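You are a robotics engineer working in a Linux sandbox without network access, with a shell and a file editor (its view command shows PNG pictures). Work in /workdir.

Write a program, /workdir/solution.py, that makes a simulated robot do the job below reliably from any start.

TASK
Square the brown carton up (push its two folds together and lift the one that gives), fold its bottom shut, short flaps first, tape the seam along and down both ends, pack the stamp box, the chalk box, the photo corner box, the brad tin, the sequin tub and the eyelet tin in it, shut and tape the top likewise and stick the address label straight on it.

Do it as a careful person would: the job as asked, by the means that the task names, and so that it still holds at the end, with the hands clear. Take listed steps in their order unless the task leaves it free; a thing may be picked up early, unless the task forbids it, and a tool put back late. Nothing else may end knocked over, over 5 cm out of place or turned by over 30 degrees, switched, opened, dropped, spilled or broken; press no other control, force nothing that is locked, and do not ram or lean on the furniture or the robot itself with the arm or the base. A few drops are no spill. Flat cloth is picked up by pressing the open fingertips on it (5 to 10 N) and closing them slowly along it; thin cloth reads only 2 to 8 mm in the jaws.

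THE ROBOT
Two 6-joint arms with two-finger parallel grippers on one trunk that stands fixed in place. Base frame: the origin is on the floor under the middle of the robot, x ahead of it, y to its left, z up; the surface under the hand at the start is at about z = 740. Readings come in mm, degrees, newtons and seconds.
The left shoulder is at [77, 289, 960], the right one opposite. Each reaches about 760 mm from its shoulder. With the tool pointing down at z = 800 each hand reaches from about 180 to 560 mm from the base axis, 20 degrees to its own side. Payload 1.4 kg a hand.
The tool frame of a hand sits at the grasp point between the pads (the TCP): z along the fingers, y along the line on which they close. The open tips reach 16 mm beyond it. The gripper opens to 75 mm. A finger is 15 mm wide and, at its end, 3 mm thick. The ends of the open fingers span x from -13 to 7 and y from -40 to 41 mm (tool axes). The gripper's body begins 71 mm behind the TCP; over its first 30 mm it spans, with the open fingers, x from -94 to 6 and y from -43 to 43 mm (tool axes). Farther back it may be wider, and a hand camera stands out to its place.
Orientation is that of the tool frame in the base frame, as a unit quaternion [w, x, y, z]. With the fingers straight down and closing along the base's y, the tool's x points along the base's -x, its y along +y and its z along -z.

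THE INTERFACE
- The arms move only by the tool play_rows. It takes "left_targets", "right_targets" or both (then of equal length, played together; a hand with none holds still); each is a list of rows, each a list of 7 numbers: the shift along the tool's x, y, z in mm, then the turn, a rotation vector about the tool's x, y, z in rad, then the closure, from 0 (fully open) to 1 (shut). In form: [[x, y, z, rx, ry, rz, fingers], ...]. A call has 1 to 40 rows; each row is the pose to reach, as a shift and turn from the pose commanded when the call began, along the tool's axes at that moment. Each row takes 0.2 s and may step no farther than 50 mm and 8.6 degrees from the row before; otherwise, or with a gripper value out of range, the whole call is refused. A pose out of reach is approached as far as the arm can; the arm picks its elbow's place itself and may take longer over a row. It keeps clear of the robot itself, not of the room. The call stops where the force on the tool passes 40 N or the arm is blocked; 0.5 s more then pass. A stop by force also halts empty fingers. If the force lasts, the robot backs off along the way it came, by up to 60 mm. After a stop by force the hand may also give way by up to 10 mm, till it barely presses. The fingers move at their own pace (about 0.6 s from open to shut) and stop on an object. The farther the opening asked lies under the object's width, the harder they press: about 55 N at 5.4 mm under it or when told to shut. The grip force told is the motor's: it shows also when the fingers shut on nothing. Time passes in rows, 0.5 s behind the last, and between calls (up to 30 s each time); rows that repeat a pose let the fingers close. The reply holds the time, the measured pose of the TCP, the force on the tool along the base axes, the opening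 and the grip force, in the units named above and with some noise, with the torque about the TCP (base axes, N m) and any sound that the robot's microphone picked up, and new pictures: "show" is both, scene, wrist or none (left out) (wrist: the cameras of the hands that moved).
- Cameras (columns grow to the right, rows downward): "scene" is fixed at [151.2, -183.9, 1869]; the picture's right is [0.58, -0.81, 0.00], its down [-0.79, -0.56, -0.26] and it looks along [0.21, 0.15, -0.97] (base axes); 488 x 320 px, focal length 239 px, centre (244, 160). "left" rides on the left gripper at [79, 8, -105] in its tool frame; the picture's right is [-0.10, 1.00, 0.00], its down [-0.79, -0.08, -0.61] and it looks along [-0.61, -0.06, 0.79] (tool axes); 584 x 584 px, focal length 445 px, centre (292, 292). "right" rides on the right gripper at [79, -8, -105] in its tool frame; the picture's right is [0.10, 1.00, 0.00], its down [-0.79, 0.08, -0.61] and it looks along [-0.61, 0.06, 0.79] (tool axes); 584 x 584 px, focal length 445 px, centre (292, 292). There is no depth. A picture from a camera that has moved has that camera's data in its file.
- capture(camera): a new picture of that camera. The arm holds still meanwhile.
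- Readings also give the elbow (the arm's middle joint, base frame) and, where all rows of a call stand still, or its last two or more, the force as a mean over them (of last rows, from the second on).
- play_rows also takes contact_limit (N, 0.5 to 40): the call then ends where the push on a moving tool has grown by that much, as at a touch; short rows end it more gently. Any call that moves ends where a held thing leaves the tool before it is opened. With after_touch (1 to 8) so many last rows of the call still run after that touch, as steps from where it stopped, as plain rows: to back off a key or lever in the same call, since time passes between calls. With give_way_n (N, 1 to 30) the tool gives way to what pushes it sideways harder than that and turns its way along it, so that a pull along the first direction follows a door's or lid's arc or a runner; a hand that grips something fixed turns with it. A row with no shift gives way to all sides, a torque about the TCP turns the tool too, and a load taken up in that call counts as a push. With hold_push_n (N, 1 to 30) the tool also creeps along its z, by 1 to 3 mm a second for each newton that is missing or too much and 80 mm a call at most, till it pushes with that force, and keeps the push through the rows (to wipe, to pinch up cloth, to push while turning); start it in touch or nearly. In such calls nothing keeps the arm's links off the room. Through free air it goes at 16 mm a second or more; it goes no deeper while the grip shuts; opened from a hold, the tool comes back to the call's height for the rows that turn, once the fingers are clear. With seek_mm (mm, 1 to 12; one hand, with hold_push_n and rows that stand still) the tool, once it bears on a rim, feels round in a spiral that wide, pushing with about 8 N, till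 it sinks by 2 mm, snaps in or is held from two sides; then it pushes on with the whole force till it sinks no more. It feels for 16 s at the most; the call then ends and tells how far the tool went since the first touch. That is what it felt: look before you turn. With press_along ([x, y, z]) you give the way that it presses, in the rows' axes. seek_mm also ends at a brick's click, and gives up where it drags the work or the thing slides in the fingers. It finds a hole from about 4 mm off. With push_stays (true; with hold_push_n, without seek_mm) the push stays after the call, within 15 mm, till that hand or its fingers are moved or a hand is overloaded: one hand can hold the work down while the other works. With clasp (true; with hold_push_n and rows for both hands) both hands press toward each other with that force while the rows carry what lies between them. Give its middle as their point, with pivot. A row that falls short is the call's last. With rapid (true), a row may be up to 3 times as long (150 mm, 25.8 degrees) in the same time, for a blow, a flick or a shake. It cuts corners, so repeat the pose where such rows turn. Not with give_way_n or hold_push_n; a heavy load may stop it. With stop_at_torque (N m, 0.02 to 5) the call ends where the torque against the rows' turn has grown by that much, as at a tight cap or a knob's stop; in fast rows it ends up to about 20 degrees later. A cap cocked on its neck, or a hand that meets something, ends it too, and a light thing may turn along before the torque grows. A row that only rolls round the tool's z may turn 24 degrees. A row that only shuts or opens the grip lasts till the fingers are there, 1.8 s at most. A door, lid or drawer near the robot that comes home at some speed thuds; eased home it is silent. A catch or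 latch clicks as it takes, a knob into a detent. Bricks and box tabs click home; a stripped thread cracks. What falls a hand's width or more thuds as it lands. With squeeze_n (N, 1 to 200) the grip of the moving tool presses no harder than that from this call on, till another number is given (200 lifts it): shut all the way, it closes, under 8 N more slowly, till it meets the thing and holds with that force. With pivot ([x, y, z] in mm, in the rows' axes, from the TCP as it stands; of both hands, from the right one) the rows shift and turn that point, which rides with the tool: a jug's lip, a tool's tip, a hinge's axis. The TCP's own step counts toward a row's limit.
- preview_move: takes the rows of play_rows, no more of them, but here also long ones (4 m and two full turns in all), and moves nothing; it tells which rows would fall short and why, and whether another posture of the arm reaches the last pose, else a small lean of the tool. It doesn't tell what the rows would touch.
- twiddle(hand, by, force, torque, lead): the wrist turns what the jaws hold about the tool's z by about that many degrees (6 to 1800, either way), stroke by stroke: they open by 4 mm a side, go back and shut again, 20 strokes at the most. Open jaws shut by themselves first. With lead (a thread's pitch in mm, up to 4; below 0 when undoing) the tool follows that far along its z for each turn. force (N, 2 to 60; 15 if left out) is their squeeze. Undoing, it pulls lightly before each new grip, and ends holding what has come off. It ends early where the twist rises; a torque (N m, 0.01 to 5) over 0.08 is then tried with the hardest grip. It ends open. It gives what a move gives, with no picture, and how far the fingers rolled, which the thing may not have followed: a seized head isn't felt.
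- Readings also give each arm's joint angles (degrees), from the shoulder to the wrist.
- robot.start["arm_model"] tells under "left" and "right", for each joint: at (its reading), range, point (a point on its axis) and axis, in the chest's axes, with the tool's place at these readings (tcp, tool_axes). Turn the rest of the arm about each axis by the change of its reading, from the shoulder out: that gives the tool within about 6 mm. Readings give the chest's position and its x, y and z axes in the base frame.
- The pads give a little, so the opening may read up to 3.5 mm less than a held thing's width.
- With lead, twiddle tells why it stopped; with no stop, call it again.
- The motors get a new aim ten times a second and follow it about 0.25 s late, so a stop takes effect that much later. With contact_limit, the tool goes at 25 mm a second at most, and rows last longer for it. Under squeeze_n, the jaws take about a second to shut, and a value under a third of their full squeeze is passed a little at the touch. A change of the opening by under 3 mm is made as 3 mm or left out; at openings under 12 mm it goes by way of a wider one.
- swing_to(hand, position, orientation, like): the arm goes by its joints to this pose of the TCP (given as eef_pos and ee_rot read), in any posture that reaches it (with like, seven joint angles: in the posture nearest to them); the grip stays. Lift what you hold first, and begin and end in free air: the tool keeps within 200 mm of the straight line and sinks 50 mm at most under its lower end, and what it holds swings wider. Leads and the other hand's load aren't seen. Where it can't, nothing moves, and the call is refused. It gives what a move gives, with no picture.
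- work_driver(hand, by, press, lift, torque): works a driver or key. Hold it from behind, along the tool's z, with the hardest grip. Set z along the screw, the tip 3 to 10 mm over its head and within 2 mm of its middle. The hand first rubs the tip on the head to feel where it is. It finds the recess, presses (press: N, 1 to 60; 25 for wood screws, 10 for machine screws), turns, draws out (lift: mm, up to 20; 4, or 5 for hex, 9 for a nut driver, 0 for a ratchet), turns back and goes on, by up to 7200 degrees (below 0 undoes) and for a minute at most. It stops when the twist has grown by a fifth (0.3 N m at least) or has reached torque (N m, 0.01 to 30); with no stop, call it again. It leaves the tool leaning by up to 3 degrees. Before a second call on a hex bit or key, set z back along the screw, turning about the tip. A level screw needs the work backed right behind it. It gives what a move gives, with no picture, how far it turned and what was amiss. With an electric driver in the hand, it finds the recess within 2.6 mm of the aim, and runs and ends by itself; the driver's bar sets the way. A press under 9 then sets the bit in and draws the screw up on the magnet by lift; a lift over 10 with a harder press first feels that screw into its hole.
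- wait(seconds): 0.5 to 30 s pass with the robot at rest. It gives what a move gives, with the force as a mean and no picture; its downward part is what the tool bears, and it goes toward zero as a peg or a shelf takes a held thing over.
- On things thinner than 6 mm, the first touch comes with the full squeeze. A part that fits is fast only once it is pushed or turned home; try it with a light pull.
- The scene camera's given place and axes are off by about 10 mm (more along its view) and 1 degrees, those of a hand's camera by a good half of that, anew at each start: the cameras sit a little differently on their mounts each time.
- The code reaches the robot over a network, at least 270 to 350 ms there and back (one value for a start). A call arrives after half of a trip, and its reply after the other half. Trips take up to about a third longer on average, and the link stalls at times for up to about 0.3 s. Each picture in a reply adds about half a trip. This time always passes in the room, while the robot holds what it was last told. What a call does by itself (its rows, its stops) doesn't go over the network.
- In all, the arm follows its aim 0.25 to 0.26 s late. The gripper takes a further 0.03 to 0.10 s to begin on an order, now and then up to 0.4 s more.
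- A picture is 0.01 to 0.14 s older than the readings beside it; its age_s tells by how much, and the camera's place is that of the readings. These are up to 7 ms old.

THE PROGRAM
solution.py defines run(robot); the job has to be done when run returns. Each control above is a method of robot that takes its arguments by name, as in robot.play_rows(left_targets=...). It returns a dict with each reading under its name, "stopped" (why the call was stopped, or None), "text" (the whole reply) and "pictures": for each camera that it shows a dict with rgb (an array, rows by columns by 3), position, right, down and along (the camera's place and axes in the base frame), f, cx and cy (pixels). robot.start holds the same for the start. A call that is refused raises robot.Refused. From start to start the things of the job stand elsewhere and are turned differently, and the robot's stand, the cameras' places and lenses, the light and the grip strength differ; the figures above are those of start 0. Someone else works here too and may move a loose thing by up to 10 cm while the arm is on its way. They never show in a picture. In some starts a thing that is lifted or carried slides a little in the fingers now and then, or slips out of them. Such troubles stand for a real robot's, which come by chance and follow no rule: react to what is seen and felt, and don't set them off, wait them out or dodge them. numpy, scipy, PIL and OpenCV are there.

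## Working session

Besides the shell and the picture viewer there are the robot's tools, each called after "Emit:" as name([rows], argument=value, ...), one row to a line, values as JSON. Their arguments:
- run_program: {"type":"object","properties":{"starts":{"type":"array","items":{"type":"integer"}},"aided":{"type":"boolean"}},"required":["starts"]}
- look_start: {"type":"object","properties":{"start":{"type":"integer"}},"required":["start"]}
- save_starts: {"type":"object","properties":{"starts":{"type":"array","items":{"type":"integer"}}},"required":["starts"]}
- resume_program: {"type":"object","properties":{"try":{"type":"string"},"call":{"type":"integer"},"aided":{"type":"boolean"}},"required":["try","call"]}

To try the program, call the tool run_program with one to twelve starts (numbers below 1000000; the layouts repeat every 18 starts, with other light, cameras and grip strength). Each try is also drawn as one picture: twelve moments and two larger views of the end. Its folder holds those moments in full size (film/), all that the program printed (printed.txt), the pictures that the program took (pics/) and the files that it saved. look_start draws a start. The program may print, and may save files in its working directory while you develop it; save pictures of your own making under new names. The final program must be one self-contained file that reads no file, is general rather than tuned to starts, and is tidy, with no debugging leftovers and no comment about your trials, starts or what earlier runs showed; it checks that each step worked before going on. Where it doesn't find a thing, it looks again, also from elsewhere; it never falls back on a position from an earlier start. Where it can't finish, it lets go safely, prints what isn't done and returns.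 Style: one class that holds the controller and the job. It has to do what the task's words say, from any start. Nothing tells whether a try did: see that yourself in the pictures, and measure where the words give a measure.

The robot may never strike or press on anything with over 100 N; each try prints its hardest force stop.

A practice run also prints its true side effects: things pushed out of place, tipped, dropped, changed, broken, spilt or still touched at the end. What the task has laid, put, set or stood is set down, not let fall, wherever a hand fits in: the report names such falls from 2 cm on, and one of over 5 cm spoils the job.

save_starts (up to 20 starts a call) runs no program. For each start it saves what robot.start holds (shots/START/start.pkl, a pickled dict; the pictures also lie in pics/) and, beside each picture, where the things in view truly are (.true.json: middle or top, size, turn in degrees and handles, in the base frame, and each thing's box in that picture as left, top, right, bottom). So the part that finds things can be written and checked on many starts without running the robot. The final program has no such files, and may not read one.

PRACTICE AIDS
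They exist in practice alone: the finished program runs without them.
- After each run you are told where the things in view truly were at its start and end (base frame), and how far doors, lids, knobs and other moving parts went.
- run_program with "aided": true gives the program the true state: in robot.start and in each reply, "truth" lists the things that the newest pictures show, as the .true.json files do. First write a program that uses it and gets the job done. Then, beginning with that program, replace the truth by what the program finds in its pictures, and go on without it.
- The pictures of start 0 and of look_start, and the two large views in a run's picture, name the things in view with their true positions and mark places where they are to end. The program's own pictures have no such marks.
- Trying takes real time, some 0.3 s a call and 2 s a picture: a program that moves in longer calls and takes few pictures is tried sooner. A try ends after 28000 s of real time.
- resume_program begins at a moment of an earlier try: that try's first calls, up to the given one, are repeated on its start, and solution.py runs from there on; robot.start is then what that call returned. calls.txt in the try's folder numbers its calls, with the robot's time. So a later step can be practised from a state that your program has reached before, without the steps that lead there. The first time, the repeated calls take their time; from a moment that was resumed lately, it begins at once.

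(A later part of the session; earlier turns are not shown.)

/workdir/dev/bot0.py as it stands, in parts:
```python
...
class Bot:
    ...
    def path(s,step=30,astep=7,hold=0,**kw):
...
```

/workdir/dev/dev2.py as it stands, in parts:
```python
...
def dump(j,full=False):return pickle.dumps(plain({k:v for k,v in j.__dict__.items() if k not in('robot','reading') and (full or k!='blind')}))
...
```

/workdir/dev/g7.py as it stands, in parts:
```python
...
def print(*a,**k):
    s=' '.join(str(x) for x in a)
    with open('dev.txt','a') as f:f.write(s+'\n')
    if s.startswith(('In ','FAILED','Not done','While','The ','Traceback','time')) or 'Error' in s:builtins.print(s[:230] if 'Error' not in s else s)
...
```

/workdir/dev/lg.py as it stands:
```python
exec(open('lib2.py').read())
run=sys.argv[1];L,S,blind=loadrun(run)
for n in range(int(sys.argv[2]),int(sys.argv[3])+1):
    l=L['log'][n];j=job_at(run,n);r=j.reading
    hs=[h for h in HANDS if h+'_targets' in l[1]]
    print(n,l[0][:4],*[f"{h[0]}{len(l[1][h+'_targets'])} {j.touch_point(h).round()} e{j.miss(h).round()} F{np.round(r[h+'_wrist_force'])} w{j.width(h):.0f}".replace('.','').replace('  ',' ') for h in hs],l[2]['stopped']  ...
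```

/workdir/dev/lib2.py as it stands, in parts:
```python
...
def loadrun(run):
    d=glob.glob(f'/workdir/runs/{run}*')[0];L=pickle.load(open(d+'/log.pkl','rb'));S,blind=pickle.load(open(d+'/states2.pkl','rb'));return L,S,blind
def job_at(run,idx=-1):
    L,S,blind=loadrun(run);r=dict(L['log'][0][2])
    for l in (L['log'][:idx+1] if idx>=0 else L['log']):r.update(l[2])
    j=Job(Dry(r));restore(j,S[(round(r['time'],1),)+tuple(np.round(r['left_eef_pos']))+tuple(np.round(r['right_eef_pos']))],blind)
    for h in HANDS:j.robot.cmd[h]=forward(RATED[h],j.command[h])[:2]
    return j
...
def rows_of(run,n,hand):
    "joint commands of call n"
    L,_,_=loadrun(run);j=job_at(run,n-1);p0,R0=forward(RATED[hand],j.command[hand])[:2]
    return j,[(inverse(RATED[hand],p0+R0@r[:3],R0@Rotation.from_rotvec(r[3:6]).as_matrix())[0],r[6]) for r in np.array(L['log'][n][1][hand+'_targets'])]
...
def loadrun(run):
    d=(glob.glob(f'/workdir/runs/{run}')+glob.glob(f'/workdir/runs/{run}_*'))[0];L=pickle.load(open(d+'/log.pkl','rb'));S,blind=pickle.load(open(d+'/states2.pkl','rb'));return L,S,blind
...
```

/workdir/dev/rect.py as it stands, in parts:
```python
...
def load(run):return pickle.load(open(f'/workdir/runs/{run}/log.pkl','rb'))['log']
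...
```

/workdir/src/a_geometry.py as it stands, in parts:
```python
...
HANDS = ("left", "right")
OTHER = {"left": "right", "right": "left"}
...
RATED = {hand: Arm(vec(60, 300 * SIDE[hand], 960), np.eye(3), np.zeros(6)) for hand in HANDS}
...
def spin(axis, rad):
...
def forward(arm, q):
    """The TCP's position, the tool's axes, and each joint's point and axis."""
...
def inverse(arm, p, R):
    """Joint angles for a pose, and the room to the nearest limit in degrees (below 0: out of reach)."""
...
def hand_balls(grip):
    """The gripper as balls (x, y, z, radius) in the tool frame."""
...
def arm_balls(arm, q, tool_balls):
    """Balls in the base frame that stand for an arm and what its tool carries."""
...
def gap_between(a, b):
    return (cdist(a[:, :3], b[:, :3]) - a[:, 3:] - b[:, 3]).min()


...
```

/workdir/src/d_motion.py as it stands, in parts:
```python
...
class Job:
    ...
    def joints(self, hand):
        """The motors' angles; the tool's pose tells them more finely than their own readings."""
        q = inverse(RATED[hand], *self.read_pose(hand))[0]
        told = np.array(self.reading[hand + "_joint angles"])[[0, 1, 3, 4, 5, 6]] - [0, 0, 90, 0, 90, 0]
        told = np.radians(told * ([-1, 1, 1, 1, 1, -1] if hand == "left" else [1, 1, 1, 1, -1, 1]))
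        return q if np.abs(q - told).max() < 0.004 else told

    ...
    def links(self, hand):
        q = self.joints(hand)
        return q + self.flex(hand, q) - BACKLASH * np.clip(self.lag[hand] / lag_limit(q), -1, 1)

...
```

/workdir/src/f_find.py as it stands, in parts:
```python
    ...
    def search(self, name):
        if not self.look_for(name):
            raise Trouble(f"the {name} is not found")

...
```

View /workdir/runs/130_start39/film.png

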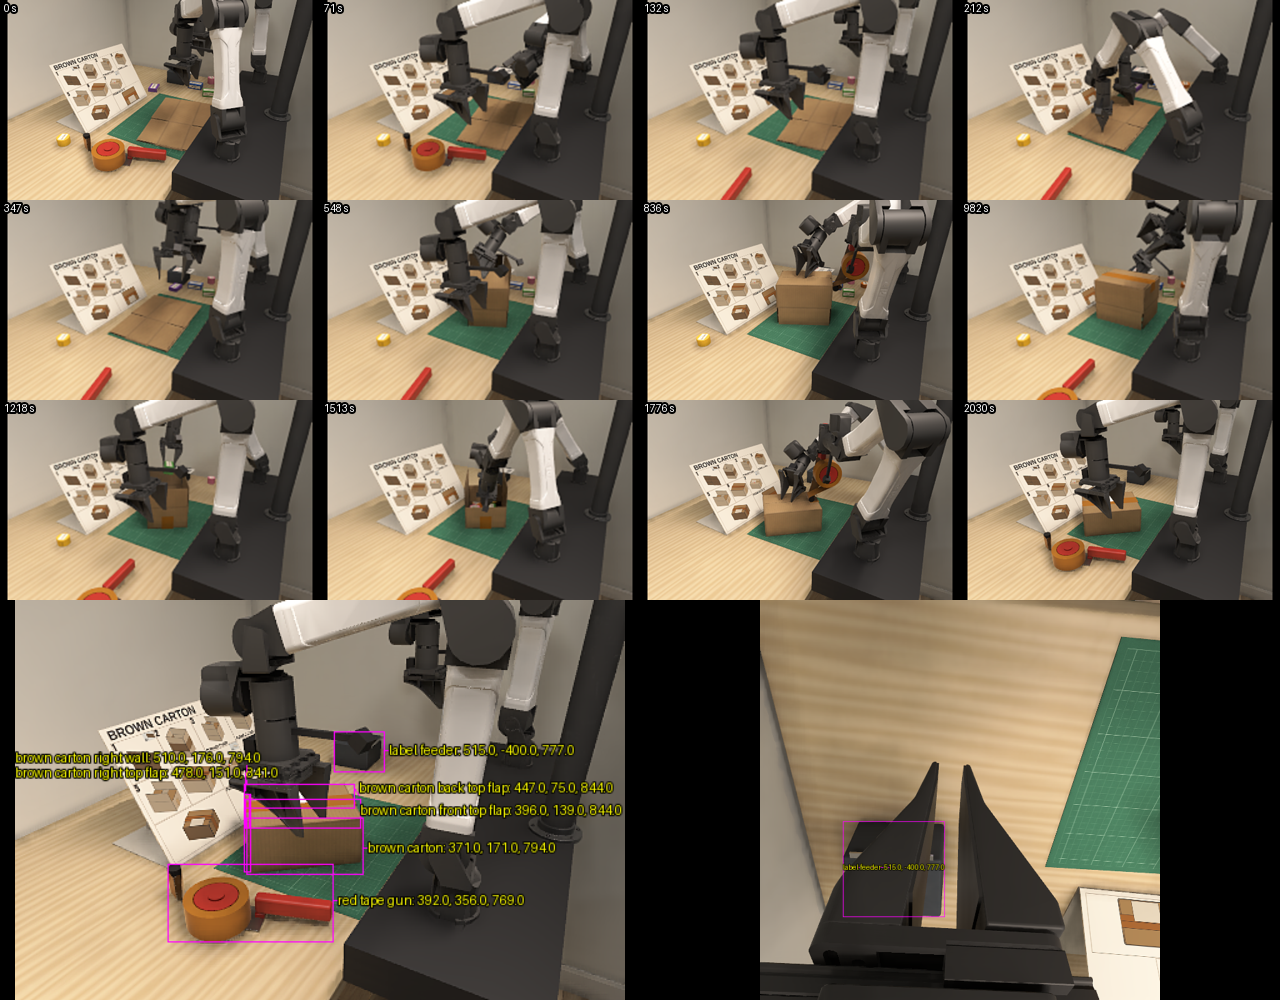

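```bash
cd /workdir/runs; grep -H "out of reach\|blocked" 130_start*/dev.txt | grep TEXT | cut -c1-230; cat ../dev/sc6.py; sed -n 171,193p 130_start53/dev.txt
```

```text
130_start41/dev.txt:  TEXT 198 right hand out of reach, approached as far as the arm can: row 1 (row 1: the arm can't take that pose from this posture; short by 0.0 mm and 3.0 degrees)
130_start43/dev.txt:  TEXT 699 left hand out of reach, approached as far as the arm can: row 36 (row 36: the arm would meet the other arm; short by 22.0 mm and 3.0 degrees)
130_start44/dev.txt:  TEXT 239 the right forearm leant on something, up to 27 N | stopped in row 27 (left hand): the arm was blocked; the commanded pose is now the measured one
130_start44/dev.txt:  TEXT 341 left hand out of reach, approached as far as the arm can: row 1 (row 1: the arm can't take that pose from this posture; short by 0.0 mm and 3.0 degrees)
130_start44/dev.txt:  TEXT 679 left hand out of reach, approached as far as the arm can: row 1 (row 1: the arm can't take that pose from this posture; short by 0.0 mm and 3.0 degrees)
130_start53/dev.txt:  TEXT 767 left hand out of reach, approached as far as the arm can: row 38 (row 38: the arm would meet the other arm; short by 19.0 mm and 4.0 degrees)
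130_start53/dev.txt:  TEXT 830 left hand out of reach, approached as far as the arm can: row 4 (row 4: the arm would meet the other arm; short by 21.0 mm and 2.0 degrees)
130_start53/dev.txt:  TEXT 896 right hand out of reach, approached as far as the arm can: row 3 (row 3: the arm would meet the other arm; short by 41.0 mm and 6.0 degrees)
exec(open('lib2.py').read())
for d in sys.argv[1:]:
  L,_,_=loadrun(d)
  for n,l in enumerate(L['log']):
    m=re.search(r"(left|right) hand out of reach.*?row (\d+) \(row \d+: (.*?); short by",l[2].get('text',''))
    if not m:continue
    h,row=m[1],int(m[2]);j,rows=rows_of(d,n,h);o=OTHER[h]
    qo=rows_of(d,n,o)[1][row-1][0] if o+'_targets' in l[1] else j.command[o]
    b=arm_balls(RATED[o],qo,hand_balls(j.aim[o].grip));print(d,n,h,len(rows),m[3][:40],'other push',j.aim[o].push,j.held[h].name)
    for k in range(max(0,row-2),min(row+1,len(rows))):
        a=arm_balls(RATED[h],rows[k][0],hand_balls(0.0));D=cdist(a[:,:3],b[:,:3])-a[:,3:]-b[:,3]
        print('  ',k+1,'*' if k+1==row else ' ',[(int(D[:,c].argmin()),c,round(D[:,c].min())) for c in np.argsort(D.min(0))[:2].tolist()],round(gap_to_robot(RATED[h],a)),np.degrees(rows[k][0]).round())
  held [25.3 -1.2 -1. ] [15.  54.7 59. ] place [405.   61.   37.8]
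    881 (-131, -44) [-131.    0.  -49.] [ 0. -0.  4.] [-3. -7. -6.]
  gun -131 handle [-23.5   1.2   0.5] middle [-24.2   0.2  -6.1] tilt 94
  boxoff -131 [1.3 0.4 0. ] 0.2
  TEXT 883 heard: rip
    883 (-124, -44) [-121.    2.  -46.] [-0. -2.  5.] [-6. -4. -9.]
  TEXT 884 heard: rip
    884 (-123, -32) [-121.    2.  -41.] [-0. -3.  0.] [ -9.  -0. -12.]
    885 (-123, -18) [-82.   0. -12.] [-0. -3. -0.] [-1. -1. -7.]
    886 (-123, -6) [-74.  11. -12.] [ -0. -12.   0.] [ -2.  -1. -11.]
    887 (-121, 4) [-96.  -4.  -2.] [-0. -9.  0.] [-3.  3. -8.]
    888 (-121, 10) [-99.   1.  -0.] [-0. -9.  0.] [ -2.  -1. -11.]
    889 (-121, 16) [-101.    3.    1.] [ -0. -11.   0.] [ -2.  -1. -12.]
    890 (-118, 19) [-102.    2.    4.] [ -0. -13.   0.] [ -3.   3. -10.]
    891 (-114, 20) [-101.    1.    4.] [ -0. -14.   0.] [-4.  6. -9.]
    892 (-110, 20) [-101.    2.    3.] [ -0. -15.   0.] [ -4.   8. -10.]
  TEXT 893 heard: snap, rip
    893 (-105, 12) [-96.   9. -13.] [ -0. -23.   0.] [-2.  1.  2.]
    894 (-80, 12) [-93.  -0. -15.] [ 10. -23.   0.] [-5.  9.  1.]
  gun -80 handle [-26.9   0.9   0.6] middle [-26.4  -0.9  -6.6] tilt 89
  boxoff -80 [-49.4   0.4   0. ] 0.2
  TEXT 896 right hand out of reach, approached as far as the arm can: row 3 (row 3: the arm would meet the other arm; short by 41.0 mm and 6.0 degrees)
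In tape_seam, a move was stopped (a pose was out of reach).
```

```bash
cd /workdir/dev; export OMP_NUM_THREADS=1; python3 sc6.py 130_start41 130_start43 130_start44 130_start53 123_start1 123_start9 123_start10 123_start11 123_start12 123_start14 123_start15 2>&1 | cut -c1-150; python3 lg.py 130_start53 880 896
```

```text
130_start41 198 right 6 the arm can't take that pose from this p other push [0. 0. 0.] None
   1 * [(19, 7, 290), (19, 8, 296)] 104 [ 35.  23. -11.  49. -17.   2.]
   2   [(19, 7, 290), (19, 8, 296)] 104 [ 35.  23. -11.  49. -17.   2.]
130_start43 699 left 40 the arm would meet the other arm other push [ -0.   0. -17.] gun
   35   [(12, 46, 53), (12, 47, 56)] 40 [-66. -17.  56. -65.  -7.  13.]
   36 * [(12, 47, 29), (12, 46, 37)] 59 [-65.  -8.  55. -74.  -3.  11.]
   37   [(12, 48, 26), (12, 47, 26)] 57 [-66.  -7.  56. -72.  -1.  12.]
130_start44 341 left 6 the arm can't take that pose from this p other push [0. 0. 0.] gun
   1 * [(53, 53, 567), (53, 54, 572)] 88 [ 20.  40.  17.  32.   3. 110.]
   2   [(53, 53, 567), (53, 54, 572)] 88 [ 20.  40.  17.  32.   3. 110.]
130_start44 679 left 6 the arm can't take that pose from this p other push [0. 0. 0.] gun
   1 * [(53, 53, 567), (53, 54, 572)] 88 [ 20.  40.  17.  31.   3. 110.]
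   2   [(53, 53, 567), (53, 54, 572)] 88 [ 20.  40.  17.  31.   3. 110.]
130_start53 767 left 40 the arm would meet the other arm other push [ -0.   0. -17.] gun
   37   [(0, 46, 49), (0, 47, 50)] 26 [-75. -21.  58. -63.  26.  12.]
   38 * [(0, 46, 33), (0, 47, 34)] 28 [-74. -14.  55. -65.  19.  14.]
   39   [(12, 48, 28), (0, 47, 34)] 31 [-73. -12.  57. -65.  19.  11.]
130_start53 830 left 9 the arm would meet the other arm other push [ -0.   0. -17.] gun
   3   [(0, 46, 51), (0, 47, 53)] 36 [-73. -22.  60. -63.  20.   7.]
   4 * [(0, 47, 31), (12, 48, 32)] 44 [-70. -14.  59. -66.  16.   6.]
   5   [(12, 49, 18), (12, 48, 28)] 41 [-70. -10.  59. -64.  19.   5.]
130_start53 896 right 15 the arm would meet the other arm other push [ 0.  0. -7.] None
   2   [(52, 0, 20), (52, 12, 20)] 90 [ 34.  38.   7.   8.  43. -35.]
   3 * [(52, 0, 19), (52, 12, 19)] 93 [ 34.  35.   5.   7.  44. -35.]
   4   [(45, 0, 17), (45, 12, 17)] 95 [ 34.  34.   4.   9.  44. -35.]
123_start10 601 left 9 the arm would meet the other arm other push [ -0.   0. -17.] gun
   2   [(0, 47, 34), (0, 46, 41)] 46 [-69. -12.  53. -64.  16.   7.]
   3 * [(0, 47, 32), (12, 48, 37)] 45 [-69.  -8.  53. -66.  11.  10.]
   4   [(12, 48, 23), (12, 49, 26)] 51 [-68.  -6.  52. -61.   9.   7.]
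123_start12 474 right 9 the arm would meet the other arm other push [0. 0. 0.] chalk box
   1   [(52, 7, 22), (52, 8, 38)] 91 [ 46.  38. -17.  58.  24. -71.]
   2 * [(52, 7, 16), (52, 8, 31)] 91 [ 46.  37. -14.  55.  24. -70.]
   3   [(52, 7, 11), (52, 8, 26)] 91 [ 47.  37. -12.  53.  23. -69.]
123_start12 488 right 9 the arm would meet the other arm other push [0. 0. 0.] chalk box
   2   [(51, 7, 13), (51, 8, 30)] 89 [ 45.  39. -17.  59.  29. -74.]
   3 * [(51, 7, 8), (51, 8, 25)] 89 [ 46.  39. -15.  57.  30. -74.]
   4   [(51, 7, 12), (51, 8, 29)] 89 [ 45.  39. -13.  54.  30. -74.]
880 play l5 [298 -21 800] e[-0 -0 -3] F[-1 -6 -4] w22 
881 play l3 [302 -17 798] e[-0 0 -5] F[ 1 -7 -6] w22 
882 capt 
883 play l4 [310 -9 801] e[ 1 3 -6] F[-2 -6 -9] w22 
884 play l4 [312 -7 806] e[-1 4 -9] F[ -6 -6 -12] w22 
885 play l5 [344 16 835] e[31 28 6] F[-0 -1 -7] w22 
886 play l4 [343 28 835] e[30 41 -6] F[ -1 -2 -11] w22 
887 play l10 [373 32 845] e[15 21 -6] F[-4 1 -8] w22 
888 play l3 [368 34 847] e[ 12 20 -10] F[ -1 -2 -11] w22 
889 play l3 [365 35 848] e[ 9 21 -15] F[ -1 -2 -12] w22 
890 play l3 [364 34 851] e[ 4 20 -15] F[ -4  1 -10] w22 
891 play l3 [366 34 851] e[ 2 19 -16] F[-7 2 -9] w22 
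892 play l3 [366 34 850] e[ -2 18 -17] F[ -8  4 -10] w22 
893 play l4 [365 43 834] e[ -8 25 -25] F[-2 -1 2] w22 r4 [427 81 847] e[-0 -0 -4] F[ 1 -0 13] w45 
894 play l6 [373 38 832] e[-24 10 -27] F[-10  4  1] w22 r6 [433 78 848] e[ 6 -3 -3] F[ 0 -3 10] w45 
895 capt 
896 play r15 [434 78 850] e[-0 0 0] F[-2 -2 1] w45 
```

```bash
cd /workdir/runs; for r in 130_start* 123_start*; do echo $r $(grep "gun -131" $r/dev.txt | sed 's/.*middle//; s/tilt.*//' | tr -s ' '); done; for r in 38 43; do echo == $r; grep -B26 "does not run out" 130_start$r/dev.txt | cut -c1-100 | grep -v "heard: rip$"; done
```

```text
130_start36 [-4.5 -0.6 -4.3] [-6.3 -1.9 -2.8]
130_start38 [ 0.4 1. -9. ] [-3.4 0.4 -3.7] [-2.8 -0.7 -1.1]
130_start39 [-3.5 -1.7 -7.1] [-5.5 -1.7 -6.3]
130_start40 [ 3.4 1.2 -3.7] [-1.9 0.6 -1.2]
130_start41 [-2.4 1.4 -1.7] [-7.3 0.5 -1.4]
130_start42 [-4.3 -0.1 -3.3] [-4.8 -1.1 -2.5]
130_start43 [-3.4 -2.4 -8.1] [-5.1 -1.9 -6.3] [-6.7 -2.4 -5.5] [-1.6 -2.1 -3.7]
130_start44 [ 0.2 1.6 -9.3] [ 0.1 2.8 -10.2] [-0. 1. -4.3]
130_start49 [ 0.8 -0.7 -3.1] [-4.6 -1.5 -2.4]
130_start52 [-2.2 -1.5 -4.6] [-3.5 -1.7 -3.5]
130_start53 [-3.2 0.2 -4.6] [-24.2 0.2 -6.1]
123_start1 [ 1.9 -0.1 -2.5] [-1.8 -0.9 -5.8] [-2. -0.1 -2.4]
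123_start10 [-1.7 0.7 -4.3] [-2.4 0.3 -3.9]
123_start11 [-3.2 -1.7 -4.8] [-4.1 -0.6 -4.7]
123_start12 [ -1.9 -0.8 -11.7] [-4.1 -1.6 -7. ] [-1.4 -1. -3.3]
123_start13 [-4.1 1.8 0.3] [-5.5 2.1 0.9]
123_start14 [-0.9 0.5 -4.7] [-5. -0.4 -3.8]
123_start15 [ 4.1 1.2 -2.7] [-0.7 0.2 -3.5]
123_start2 [0.8 2.1 0.5]
123_start3 [-4.7 -2.1 -7. ] [-4.8 -1.2 -3. ]
123_start5
123_start9 [-6.1 -3.2 -6.2] [-6.8 -2.2 -4.2]
== 38
  bend (1, 42.0, 7) True calls [45, 2, 2, 2, 38, 38]
  bend (3, 42.0, 7) True calls [44, 2, 2, 2, 38, 38]
  [213] box [408.  23.  26.  92.] [87. 12. 87. 14.] q0.98 err[10.2  4.3 -1. ] 0.8 W88/92 B94/91/14/1
  [229] box [408.  22.  25.  90.] [87. 53. 87. 53.] q0.97 err[ 5.2  3.3 -1. ] -0.1 W88/92 B94/91/53/
fold_long_flaps 181-229
  [240] box [405.  20.  25.  88.] [90. 90. 90. 90.] q0.99 err[-0.5  1.7 -1. ] 0.2 W88/92 B94/91/90/9
  held [17.1  1.2  0.1] [15.  52.  51.9] place [405.1  23.1  26.8]
    251 (-131, -44) [-129.    0.  -49.] [-0. -0.  4.] [-2. -8. -3.]
  gun -131 handle [ 0.3  3.3 -1. ] middle [ 0.4  1.  -9. ] tilt 94
  boxoff -131 [-0.3 -1.7  1. ] -0.2
    253 (-124, -44) [-125.    2.  -48.] [ 0. -2.  7.] [ -4.  -2. -12.]
    254 (-124, -44) [-123.    2.  -47.] [-0. -3.  9.] [ -5.   0. -11.]
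    255 (-123, -32) [-121.   -0.  -40.] [-0. -3.  0.] [ -6.   3. -10.]
    256 (-123, -18) [-121.   -1.  -30.] [-0. -2.  0.] [ -5.  -2. -11.]
    257 (-123, -6) [-120.   -1.  -16.] [-0. -2.  0.] [ -6.  -1. -11.]
    258 (-121, 4) [-124.   -2.   -5.] [ 0. -0.  0.] [-4. -1. -9.]
    259 (-121, 10) [-107.   -3.   12.] [-0.  2. -0.] [-2. -2. -9.]
  TEXT 260 heard: snap, rip
    260 (-105, 12) [-93.   3.  10.] [-0. -1.  0.] [-2. -2. -4.]
    261 (-80, 12) [-82.   2.   8.] [ 1. -2.  0.] [-3.  5. -2.]
  gun -80 handle [-2.9  1.9 -2.4] middle [ -2.8  -0.7 -11.4] tilt 95
  boxoff -80 [ 0.2 -1.2  1. ] 0.8
    265 (-60, 12) [-65.  -3.  10.] [5. 1. 0.] [-4.  4. -2.]
    266 (-40, 12) [-39.  -1.  10.] [4. 2. 0.] [-4.  2. -2.]
In tape_seam, the tape does not run out along the seam.
== 43
    295 (-123, -6) [-119.   -1.  -15.] [-0. -1.  0.] [ -6.   2. -10.]
    296 (-121, 4) [-118.   -5.    4.] [-0.  3.  0.] [-3. -1. -8.]
    297 (-121, 10) [-103.   -0.   11.] [-0.  3. -0.] [ -0.  -2. -10.]
    298 (-105, 12) [-95.   5.   8.] [-0. -1.  0.] [-2.  4. -4.]
    299 (-80, 12) [-85.   2.   6.] [ 4. -3.  0.] [-3.  5. -1.]
  gun -80 handle [-6.2 -4.1 -7.7] middle [-6.2 -3.9 -9.8] tilt 90
  boxoff -80 [-4.7  0.2  1. ] 1.5
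    303 (-60, 12) [-66.   1.   6.] [ 8. -3.  0.] [-3.  5. -1.]
  TEXT 304 heard: rip, rip
    304 (-40, 12) [-41.  -3.   6.] [ 9. -1.  0.] [-5.  4. -2.]
    305 (-20, 12) [-19.  -1.   6.] [8. 0. 0.] [-4.  4. -0.]
    306 (0, 12) [1. 1. 6.] [ 7. -0.  0.] [-8.  4. -1.]
    307 (20, 12) [18. -1.  5.] [9. 1. 0.] [-9.  5.  1.]
    308 (40, 12) [48. -4.  5.] [2. 4. 0.] [-10.   5.  -1.]
    309 (60, 12) [62. -1.  5.] [1. 4. 0.] [-10.   5.   0.]
    310 (80, 12) [79. -1.  3.] [2. 5. 0.] [-12.   7.   0.]
  gun 80 handle [-7.2  3.3 -4.1] middle [-7.7  3.6 -6.3] tilt 90
  boxoff 80 [-4.3  1.1  1. ] 1.5
In tape_seam, the tape does not run out along the seam.
```

```bash
cd /workdir/dev; export OMP_NUM_THREADS=1; cat > sc7.py <<'E'
exec(open('lib2.py').read())
import os
D=[]
for d in sorted(glob.glob('/workdir/runs/1[0-3]?_start*')):
    if not os.path.exists(d+'/states2.pkl') or int(os.path.basename(d)[:3])<104:continue
    try:L=pickle.load(open(d+'/log.pkl','rb'))['log'];S=pickle.load(open(d+'/states2.pkl','rb'))[0]
    except Exception as e:continue
    r=dict(L[0][2])
    for n,l in enumerate(L):
        key=(round(r['time'],1),)+tuple(np.round(r['left_eef_pos']))+tuple(np.round(r['right_eef_pos']));w0={h:r[h+'_width'] for h in HANDS};r.update(l[2])
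        if l[0]!='play_rows' or key not in S:continue
        st=pickle.loads(S[key]);cmd=st['command'];rows={}
        for h in HANDS:
            if h+'_targets' in l[1]:
                p0,R0=forward(RATED[h],cmd[h])[:2];rows[h]=[inverse(RATED[h],p0+R0@x[:3],R0@Rotation.from_rotvec(x[3:6]).as_matrix())[0] for x in np.array(l[1][h+'_targets'])]
        N=len(next(iter(rows.values())));t=l[2].get('text','')
        m=re.search(r"(left|right) hand out of reach.*?row (\d+) \(row \d+: (.*?); short by",t)
        if l[2].get('stopped'):continue
        last=int(m[2]) if m else N
        for k in range(last):
            q={h:rows[h][k] if h in rows else cmd[h] for h in HANDS}
            bad=bool(m) and k==last-1
            if bad and 'other arm' not in m[3]:continue
            if not bad and k and all(np.abs(rows[h][k]-rows[h][k-1]).max()<1e-3 for h in rows):continue
            B=[arm_balls(RATED[h],q[h],hand_balls(0.0)) for h in HANDS]
            if bad or gap_between(*B)<60:D.append((os.path.basename(d),n,k+1,bad,q['left'],q['right'],w0['left'],w0['right'],tuple(rows)))
pickle.dump(D,open('sc7.pkl','wb'));print(len(D),sum(x[3] for x in D))
E
time python3 sc7.py; python3 lg.py 130_start44 236 243
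```

```text
12117 20
236 play l6 [455 736 857] e[ 1 7 20] F[-0 0 -8] w22 
237 play l40 [ 349 -14 1087] e[24 11 62] F[-3 4 4] w22 
238 play l9 [ 364 -81 1083] e[ 0 -0 0] F[-10 19 11] w24 
239 play l27 [ 379 -68 1101] e[-0 0 0] F[-2 3 1] w23 stopped in row 27 (left hand): the arm was blocked; the commanded pose is now the measured one
240 play l3 [ 384 -63 1105] e[0 0 0] F[ 0 2 -4] w22 r3 [450 21 931] e[0 0 1] F[ 0 -1 1] w45 
241 play l6 [ 352 -30 1092] e[ -3 -8 -13] F[ 4 -5 -2] w22 
242 play r6 [451 23 933] e[1 1 2] F[-1 -1 -0] w65 
243 play r6 [444 -15 960] e[-0 6 4] F[8 4 2] w65 
real	0m45.538s
user	0m42.890s
sys	0m2.041s
```

```bash
cd /workdir/dev; export OMP_NUM_THREADS=1; cat > c9.py <<'E'
exec(open('lib2.py').read())
run='130_start44';L,_,_=loadrun(run)
print([l[0] for l in L['log'][236:241]])
for n in (237,238,239):
    j,rows=rows_of(run,n,'left');k=job_at(run,n);print(n,'other',np.degrees(j.joints('right')).round(),np.degrees(k.joints('right')).round(),'left',np.degrees(k.joints('left')).round(), L['log'][n][2]['text'].split('\n')[-2:])
    th=arm_balls(j.arm['right'],j.links('right'),hand_balls(.4))
    for i,(q,g) in enumerate(rows):
        if i%3 and i<len(rows)-1:continue
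        B=arm_balls(j.arm['left'],q,np.vstack([hand_balls(1.),j.held['left'].balls]));D=cdist(B[:,:3],th[:,:3])-B[:,3:]-th[:,3]
        print('  ',i+1,np.degrees(q).round(),round(D.min()),np.unravel_index(D.argmin(),D.shape)[0],np.unravel_index(D.argmin(),D.shape)[1],len(B),len(th))
E
python3 c9.py | cut -c1-200
```

```text
['play_rows', 'play_rows', 'play_rows', 'play_rows', 'play_rows']
237 other [ 29.  23.  10.  15.  43. -33.] [ 28.  23.  10.  14.  43. -33.] left [-69. -36.  43. -38.  16.  19.] ['chest position: [-0.1, 0.1, 959.9]', 'chest axes: [[1.0, 0.0, 0.0002], [0.0, 1.0, 0.0],
   1 [18. 33. -5. 47.  6. 97.] 350 78 19 86 57
   4 [12. 26. -1. 39.  7. 90.] 324 78 19 86 57
   7 [ 5. 19.  3. 31.  8. 82.] 282 30 7 86 57
   10 [-2. 13.  6. 24.  9. 75.] 230 30 7 86 57
   13 [-9.  6. 10. 16.  9. 67.] 187 30 7 86 57
   16 [-16.  -1.  14.   8.   9.  59.] 166 30 7 86 57
   19 [-22.  -8.  18.   0.  10.  51.] 166 30 19 86 57
   22 [-29. -14.  22.  -7.  10.  43.] 134 53 7 86 57
   25 [-36. -21.  26. -15.  11.  35.] 96 51 7 86 57
   28 [-43. -28.  30. -22.  11.  26.] 83 50 19 86 57
   31 [-50. -35.  34. -30.  12.  18.] 94 68 19 86 57
   34 [-56. -41.  38. -37.  13.  10.] 89 63 44 86 57
   37 [-67. -39.  40. -39.  14.  15.] 54 63 52 86 57
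   40 [-70. -34.  44. -40.  11.  14.] 27 63 45 86 57
238 other [ 28.  23.  10.  14.  43. -33.] [ 25.  24.  11.  11.  45. -32.] left [-72. -22.  44. -59.  17.  21.] ['chest position: [-0.1, 0.1, 959.9]', 'chest axes: [[1.0, 0.0, 0.0003], [0.0, 1.0, 0.0],
   1 [-73. -30.  43. -40.  11.  14.] 38 63 52 86 57
   4 [-76. -18.  45. -41.  11.  11.] 50 0 49 86 57
   7 [-72. -15.  47. -44.  14.   8.] 44 44 49 86 57
   9 [-72. -15.  47. -44.  14.   8.] 44 44 49 86 57
239 other [ 25.  24.  11.  11.  45. -32.] [ 26.  24.  11.  10.  47. -33.] left [-70. -23.  46. -62.  14.  24.] ['stops so far: 1', 'stopped in row 27 (left hand): the arm was blocked; the commanded po
   1 [-73. -18.  47. -50.  14.  12.] 51 55 49 86 57
   4 [-73. -22.  46. -59.  15.  18.] 8 63 52 86 57
   7 [-74. -23.  48. -56.  13.  16.] 33 69 51 86 57
   10 [-73. -21.  49. -53.  13.  14.] 44 57 49 86 57
   13 [-73. -21.  49. -50.  12.  12.] 61 57 49 86 57
   16 [-72. -20.  50. -47.  11.  11.] 65 0 49 86 57
   19 [-72. -18.  50. -44.  10.   9.] 69 44 49 86 57
   22 [-72. -16.  50. -41.   9.   7.] 65 43 49 86 57
   25 [-72. -15.  49. -39.   8.   7.] 60 43 49 86 57
   27 [-72. -15.  49. -39.   8.   7.] 60 43 49 86 57
```

```bash
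cd /workdir/dev; export OMP_NUM_THREADS=1; cat > sc8.py <<'E'
exec(open('lib2.py').read())
D=pickle.load(open('sc7.pkl','rb'))
def groups(B):return {'tip':B[[0,1,12,13]],'fing':B[[*range(2,12),*range(14,24)]],'body':B[24:37],'cam':B[37:43],'wrist':B[43:46],'elb':B[46:50],'fore':B[50:53],'up':B[53:]}
from collections import defaultdict
for mode in('open','real'):
    ok=defaultdict(list);print(mode)
    for d,n,k,bad,ql,qr,wl,wr,mv in D:
        G=[groups(arm_balls(RATED[h],q,hand_balls(0.0 if mode=='open' else round(1-min(max(w,0),75)/75,1)))) for h,q,w in(('left',ql,wl),('right',qr,wr))]
        g={}
        for a in G[0]:
            for b in G[1]:
                key='-'.join(sorted((a,b)));g[key]=min(g.get(key,999),gap_between(G[0][a],G[1][b]))
        if bad:print('  BAD',d,n,k,round(wl),round(wr),[(x,round(g[x])) for x in sorted(g,key=g.get)[:4]])
        else:
            for x in g:
                if g[x]<50:ok[x].append((round(g[x]),d[:3]+d[9:],n))
    for x,v in ok.items():
        v.sort();u=[];[u.append(t) for t in v if t[1:] not in [s[1:] for s in u] and len(u)<6]
        print('  ',x,len(v),[t[0] for t in u],u[0][1:])
E
python3 sc8.py
```

```text
open
  BAD 114_start5 404 2 22 45 [('elb-tip', 13), ('elb-fing', 37), ('tip-up', 54), ('fore-tip', 61)]
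  BAD 114_start5 405 1 22 45 [('elb-tip', 12), ('elb-fing', 36), ('tip-up', 54), ('fore-tip', 58)]
  BAD 114_start5 414 8 22 75 [('elb-tip', 28), ('elb-fing', 51), ('tip-up', 54), ('fore-tip', 55)]
  BAD 114_start5 416 1 22 74 [('elb-tip', 27), ('fore-tip', 51), ('elb-fing', 52), ('tip-up', 52)]
  BAD 114_start5 417 1 22 74 [('elb-tip', 27), ('fore-tip', 51), ('tip-up', 52), ('elb-fing', 52)]
  BAD 114_start5 418 1 22 74 [('elb-tip', 29), ('fore-tip', 52), ('elb-fing', 55), ('tip-up', 56)]
  BAD 114_start5 419 1 22 75 [('elb-tip', 31), ('fore-tip', 53), ('elb-fing', 58), ('tip-up', 60)]
  BAD 114_start5 420 2 22 75 [('elb-tip', 33), ('fore-tip', 55), ('elb-fing', 60), ('tip-up', 64)]
  BAD 116_start8 543 2 22 45 [('elb-tip', 13), ('elb-fing', 40), ('tip-up', 52), ('fing-up', 63)]
  BAD 116_start8 544 1 22 45 [('elb-tip', 11), ('elb-fing', 39), ('tip-up', 42), ('fing-up', 57)]
  BAD 116_start8 545 1 22 45 [('elb-tip', 12), ('elb-fing', 39), ('tip-up', 43), ('fing-up', 58)]
  BAD 121_start9 10 32 74 74 [('elb-fing', 9), ('body-elb', 24), ('fing-fore', 41), ('fore-tip', 44)]
  BAD 123_start10 601 3 22 45 [('elb-tip', 32), ('tip-up', 48), ('elb-fing', 60), ('fing-up', 72)]
  BAD 123_start12 474 2 75 49 [('fing-fore', 16), ('fing-wrist', 24), ('body-fore', 38), ('body-wrist', 45)]
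  BAD 123_start12 488 3 75 49 [('fing-fore', 8), ('body-fore', 29), ('fing-wrist', 40), ('elb-fing', 40)]
  BAD 123_start3 693 34 22 45 [('elb-tip', 41), ('tip-up', 61), ('elb-fing', 67), ('fing-up', 87)]
  BAD 130_start43 699 36 22 45 [('elb-tip', 29), ('tip-up', 45), ('elb-fing', 54), ('fing-up', 72)]
  BAD 130_start53 767 38 22 45 [('elb-tip', 33), ('tip-up', 44), ('elb-fing', 60), ('fing-up', 69)]
  BAD 130_start53 830 4 22 45 [('elb-tip', 31), ('tip-up', 52), ('elb-fing', 58), ('fore-tip', 76)]
  BAD 130_start53 896 3 22 45 [('fore-tip', 20), ('tip-wrist', 27), ('body-tip', 38), ('fing-fore', 42)]
   fing-wrist 248 [-7, 13, 25, 25, 26, 28] ('1167', 615)
   fing-fing 4363 [-23, -21, -19, -18, -18, -17] ('13043', 259)
   body-fing 2714 [2, 3, 3, 4, 5, 6] ('1167', 258)
   body-body 695 [6, 15, 15, 18, 23, 26] ('12312', 499)
   tip-tip 2553 [-13, -12, -12, -12, -11, -11] ('1168', 224)
   fing-tip 2647 [-17, -16, -16, -16, -15, -15] ('1145', 266)
   elb-tip 2113 [-1, 2, 5, 7, 8, 8] ('1090', 114)
   fore-tip 1664 [13, 14, 14, 16, 16, 17] ('1167', 336)
   tip-wrist 357 [7, 14, 16, 19, 24, 26] ('1167', 615)
   body-tip 1487 [8, 9, 10, 10, 12, 12] ('1167', 705)
   wrist-wrist 526 [12, 14, 19, 19, 21, 23] ('1239', 196)
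   elb-fing 685 [15, 19, 19, 25, 26, 26] ('1219', 10)
   fing-fore 254 [10, 11, 12, 12, 13, 13] ('12312', 490)
   body-wrist 105 [15, 33, 33, 35, 35, 38] ('1167', 615)
   cam-fing 107 [8, 14, 15, 16, 19, 25] ('1233', 702)
   tip-up 1 [49] ('1143', 408)
   cam-tip 42 [15, 16, 31, 31, 35, 39] ('13043', 708)
   fore-wrist 115 [18, 21, 21, 24, 26, 28] ('12313', 576)
   body-elb 5 [39, 44, 44, 48] ('1219', 10)
   body-fore 73 [31, 31, 32, 32, 33, 36] ('12312', 489)
   elb-wrist 55 [28, 32, 33, 34, 38, 38] ('12313', 575)
   body-cam 27 [19, 30, 32, 35, 35, 38] ('1233', 702)
real
  BAD 114_start5 404 2 22 45 [('elb-tip', 11), ('elb-fing', 39), ('fore-tip', 62), ('tip-up', 77)]
  BAD 114_start5 405 1 22 45 [('elb-tip', 10), ('elb-fing', 38), ('fore-tip', 59), ('tip-up', 77)]
  BAD 114_start5 414 8 22 75 [('elb-tip', 38), ('elb-fing', 56), ('tip-up', 63), ('fore-tip', 76)]
  BAD 114_start5 416 1 22 74 [('elb-tip', 36), ('elb-fing', 58), ('tip-up', 65), ('fore-tip', 70)]
  BAD 114_start5 417 1 22 74 [('elb-tip', 36), ('elb-fing', 58), ('tip-up', 64), ('fore-tip', 71)]
  BAD 114_start5 418 1 22 74 [('elb-tip', 38), ('elb-fing', 61), ('tip-up', 68), ('fore-tip', 71)]
  BAD 114_start5 419 1 22 75 [('elb-tip', 40), ('elb-fing', 64), ('fore-tip', 71), ('tip-up', 74)]
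  BAD 114_start5 420 2 22 75 [('elb-tip', 42), ('elb-fing', 66), ('fore-tip', 71), ('tip-up', 77)]
  BAD 116_start8 543 2 22 45 [('elb-tip', 16), ('elb-fing', 43), ('fore-tip', 73), ('tip-up', 75)]
  BAD 116_start8 544 1 22 45 [('elb-tip', 15), ('elb-fing', 41), ('tip-up', 65), ('fing-up', 76)]
  BAD 116_start8 545 1 22 45 [('elb-tip', 16), ('elb-fing', 41), ('tip-up', 65), ('fing-up', 76)]
  BAD 121_start9 10 32 74 74 [('elb-fing', 9), ('body-elb', 24), ('fing-fore', 41), ('fore-tip', 44)]
  BAD 123_start10 601 3 22 45 [('elb-tip', 28), ('elb-fing', 56), ('tip-up', 64), ('fing-up', 84)]
  BAD 123_start12 474 2 75 49 [('fing-fore', 16), ('fing-wrist', 24), ('body-fore', 38), ('body-wrist', 45)]
  BAD 123_start12 488 3 75 49 [('fing-fore', 8), ('body-fore', 29), ('fing-wrist', 40), ('elb-fing', 40)]
  BAD 123_start3 693 34 22 45 [('elb-tip', 37), ('elb-fing', 65), ('tip-up', 72), ('fing-up', 95)]
  BAD 130_start43 699 36 22 45 [('elb-tip', 28), ('tip-up', 52), ('elb-fing', 53), ('fing-up', 77)]
  BAD 130_start53 767 38 22 45 [('elb-tip', 28), ('elb-fing', 55), ('tip-up', 59), ('fing-up', 80)]
  BAD 130_start53 830 4 22 45 [('elb-tip', 28), ('elb-fing', 54), ('tip-up', 68), ('fore-tip', 84)]
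  BAD 130_start53 896 3 22 45 [('fore-tip', 17), ('tip-wrist', 19), ('body-tip', 41), ('fing-fore', 43)]
   fing-wrist 202 [17, 25, 25, 26, 28, 28] ('1167', 615)
   fing-fing 1616 [16, 17, 18, 19, 19, 21] ('1169', 172)
   body-fing 1248 [4, 12, 14, 16, 16, 17] ('12312', 499)
   body-body 695 [6, 15, 15, 18, 23, 26] ('12312', 499)
   elb-tip 1926 [-1, -1, 0, 2, 3, 4] ('1090', 112)
   wrist-wrist 526 [12, 14, 19, 19, 21, 23] ('1239', 196)
   tip-tip 733 [14, 15, 17, 17, 17, 18] ('13049', 577)
   elb-fing 567 [15, 19, 19, 25, 25, 26] ('1219', 10)
   fore-tip 1434 [14, 15, 15, 16, 16, 17] ('1142', 398)
   fing-fore 237 [10, 11, 12, 12, 13, 13] ('12312', 490)
   fing-tip 599 [0, 7, 12, 20, 22, 23] ('1110', 3)
   body-tip 152 [9, 9, 16, 22, 25, 30] ('1110', 3)
   body-wrist 105 [15, 33, 33, 35, 35, 38] ('1167', 615)
   cam-fing 73 [15, 19, 25, 26, 28, 30] ('12313', 576)
   tip-wrist 153 [22, 27, 28, 29, 31, 33] ('1144', 236)
   fore-wrist 115 [18, 21, 21, 24, 26, 28] ('12313', 576)
   body-elb 5 [39, 44, 44, 48] ('1219', 10)
   body-fore 73 [31, 31, 32, 32, 33, 36] ('12312', 489)
   elb-wrist 55 [28, 32, 33, 34, 38, 38] ('12313', 575)
   cam-tip 33 [24, 27, 31, 35, 36, 36] ('13043', 708)
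   body-cam 27 [19, 30, 32, 35, 35, 38] ('1233', 702)
```

```bash
cd /workdir/dev; export OMP_NUM_THREADS=1; cat > sc9.py <<'E'
exec(open('lib2.py').read())
D=pickle.load(open('sc7.pkl','rb'));P=[]
for d,n,k,bad,ql,qr,wl,wr,mv in D:
    Q={'left':ql,'right':qr};W={'left':wl,'right':wr}
    for h in HANDS:
        o=OTHER[h];q=Q[o];el=forward(RATED[o],q)[2][2];F=spin(2,q[0])@spin(1,q[1]+q[2])
        B=arm_balls(RATED[h],Q[h],hand_balls(round(1-min(max(W[h],0),75)/75,1)))[:43];loc=(B[:,:3]-el)@F
        T=arm_balls(RATED[o],q,hand_balls(0.))[46:53];G=(cdist(B[:,:3],T[:,:3])-B[:,3:]-T[:,3]).min(axis=1);i=G.argmin()
        if G[i]<45:P.append((bad,*loc[i],B[i,3],G[i],h=='left'))
        if bad and G[i]<45:print(d,n,h,i,loc[i].round(),B[i,3],round(G[i]),np.degrees(q[2]).round())
P=np.array(P);im=np.full((500,1300,3),255,np.uint8)
for bad,x,y,z,r,g,l in sorted(P.tolist()):
    c=(0,0,255) if bad else (0,160,0) if l else (255,120,0)
    cv2.circle(im,(int(150+2*x),int(250-2*y)),4 if bad else 1,c,-1);cv2.circle(im,(int(1000+2*y),int(330-2*z)),4 if bad else 1,c,-1) if x<120 else 0
cv2.line(im,(150,250),(640,250),0,1);cv2.circle(im,(150,250),5,0,1);cv2.circle(im,(1000,330),5,0,1);cv2.circle(im,(1000,210),96,0,1)
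cv2.imwrite('../v/a.png',im)
E
python3 sc9.py
```

```text
114_start5 404 left 0 [76. 64. 61.] 5.0 11 0.0
114_start5 405 left 0 [80. 63. 58.] 5.0 10 -0.0
114_start5 414 left 12 [91. 69.  1.] 5.0 38 -10.0
114_start5 416 left 12 [97. 71.  8.] 5.0 36 -12.0
114_start5 417 left 12 [95. 71.  8.] 5.0 36 -12.0
114_start5 418 left 12 [97. 74. 10.] 5.0 38 -9.0
114_start5 419 left 12 [101.  78.  13.] 5.0 40 -6.0
114_start5 420 left 12 [102.  82.  17.] 5.0 42 -3.0
116_start8 543 left 0 [70. 68. 61.] 5.0 16 13.0
116_start8 544 left 0 [59. 65. 57.] 5.0 15 13.0
116_start8 545 left 0 [60. 66. 56.] 5.0 16 13.0
121_start9 10 left 7 [93. 52. 21.] 9.0 9 9.0
123_start10 601 left 0 [49. 79. 46.] 5.0 28 16.0
123_start12 474 left 7 [241.  59.  52.] 9.0 16 -14.0
123_start12 488 left 7 [204.  52.  52.] 9.0 8 -15.0
123_start3 693 left 12 [48. 89. 73.] 5.0 37 -4.0
130_start43 699 left 12 [28. 80. 58.] 5.0 28 12.0
130_start53 767 left 0 [33. 80. 49.] 5.0 28 11.0
130_start53 830 left 12 [69. 79. 67.] 5.0 28 10.0
130_start53 896 left 0 [255.  55.  54.] 5.0 17 5.0
```

View /workdir/v/a.png

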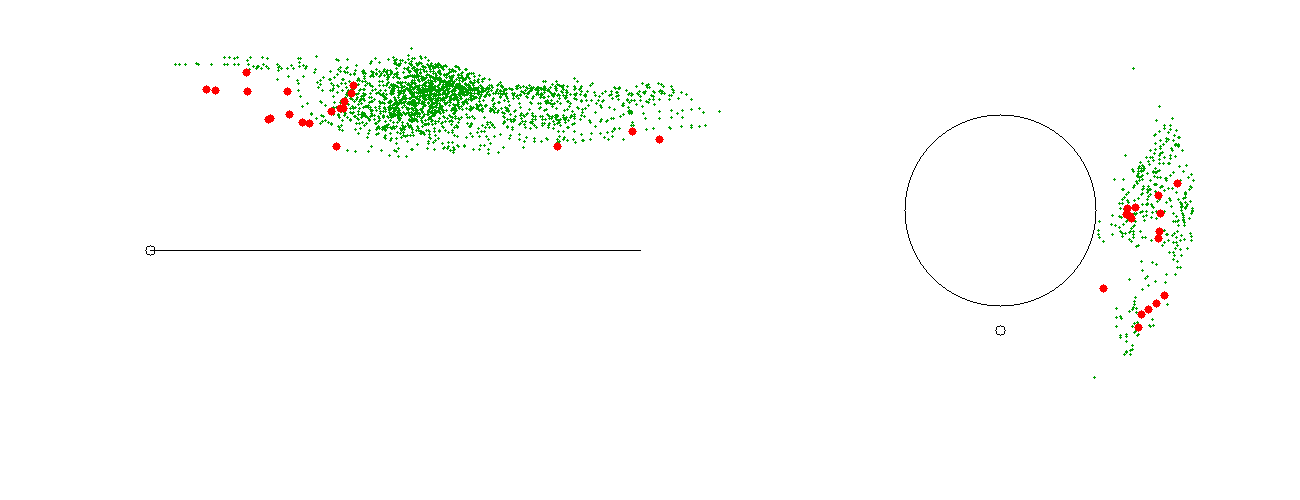

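```bash
cd /workdir/dev; export OMP_NUM_THREADS=1; cat > c10.py <<'E'
exec(open('lib2.py').read())
np.set_printoptions(precision=3)
for run,n in(('130_start41',198),('130_start44',341),('130_start44',679)):
    L=loadrun(run)[0]['log']
    for k in(n-1,n):
        l=L[k];h='left' if 'left_targets' in l[1] else 'right';T=np.array(l[1][h+'_targets']);print(run,k,h,{a:b for a,b in l[1].items() if 'targets' not in a},T[0],T[-1],l[2][h+'_joint angles'],l[2][h+'_width'])
    print([x for x in l[2]['text'].split('\n') if 'reach' in x or 'stop' in x])
E
python3 c10.py; grep -n "    def fit_box" -A75 ../src/e_look.py | grep -v "^[0-9]*-$" | cut -d- -f2-; grep -n "def inspect" ../src/*.py
```

```text
130_start41 197 right {} [ -6.348 -17.816 -11.356  -0.08   -0.055   0.084   1.   ] [-13.351 -60.846 -17.707  -0.395  -0.133   0.311   1.   ] [35.3, 24.8, 0.0, 78.5, 50.3, 108.2, 2.5] 2.5
130_start41 198 right {} [0.  0.  0.  0.  0.  0.  0.5] [0.  0.  0.  0.  0.  0.  0.5] [35.4, 24.9, 0.0, 78.5, 50.4, 108.3, 2.5] 37.6
["right hand out of reach, approached as far as the arm can: row 1 (row 1: the arm can't take that pose from this posture; short by 0.0 mm and 3.0 degrees)"]
130_start44 340 left {} [-14.381  -9.994  17.242   0.029  -0.065   0.004   1.   ] [-14.381  -9.994  17.242   0.029  -0.065   0.004   1.   ] [-19.6, 37.8, 0.0, 106.4, 31.6, 93.5, -109.2] 21.8
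130_start44 341 left {'squeeze_n': 200} [0.  0.  0.  0.  0.  0.  0.2] [0.  0.  0.  0.  0.  0.  0.2] [-19.5, 37.7, 0.0, 106.4, 31.6, 93.6, -109.2] 59.9
["left hand out of reach, approached as far as the arm can: row 1 (row 1: the arm can't take that pose from this posture; short by 0.0 mm and 3.0 degrees)", 'stops so far: 1']
130_start44 678 left {} [-14.355 -10.046  17.252   0.029  -0.065   0.004   1.   ] [-14.355 -10.046  17.252   0.029  -0.065   0.004   1.   ] [-19.9, 38.3, 0.0, 106.0, 31.5, 93.6, -109.6] 21.8
130_start44 679 left {'squeeze_n': 200} [0.  0.  0.  0.  0.  0.  0.2] [0.  0.  0.  0.  0.  0.  0.2] [-19.7, 38.2, 0.0, 105.9, 31.5, 93.7, -109.6] 59.9
["left hand out of reach, approached as far as the arm can: row 1 (row 1: the arm can't take that pose from this posture; short by 0.0 mm and 3.0 degrees)", 'stops so far: 1']
../src/f_find.py:100:    def inspect(self, *guesses):
```

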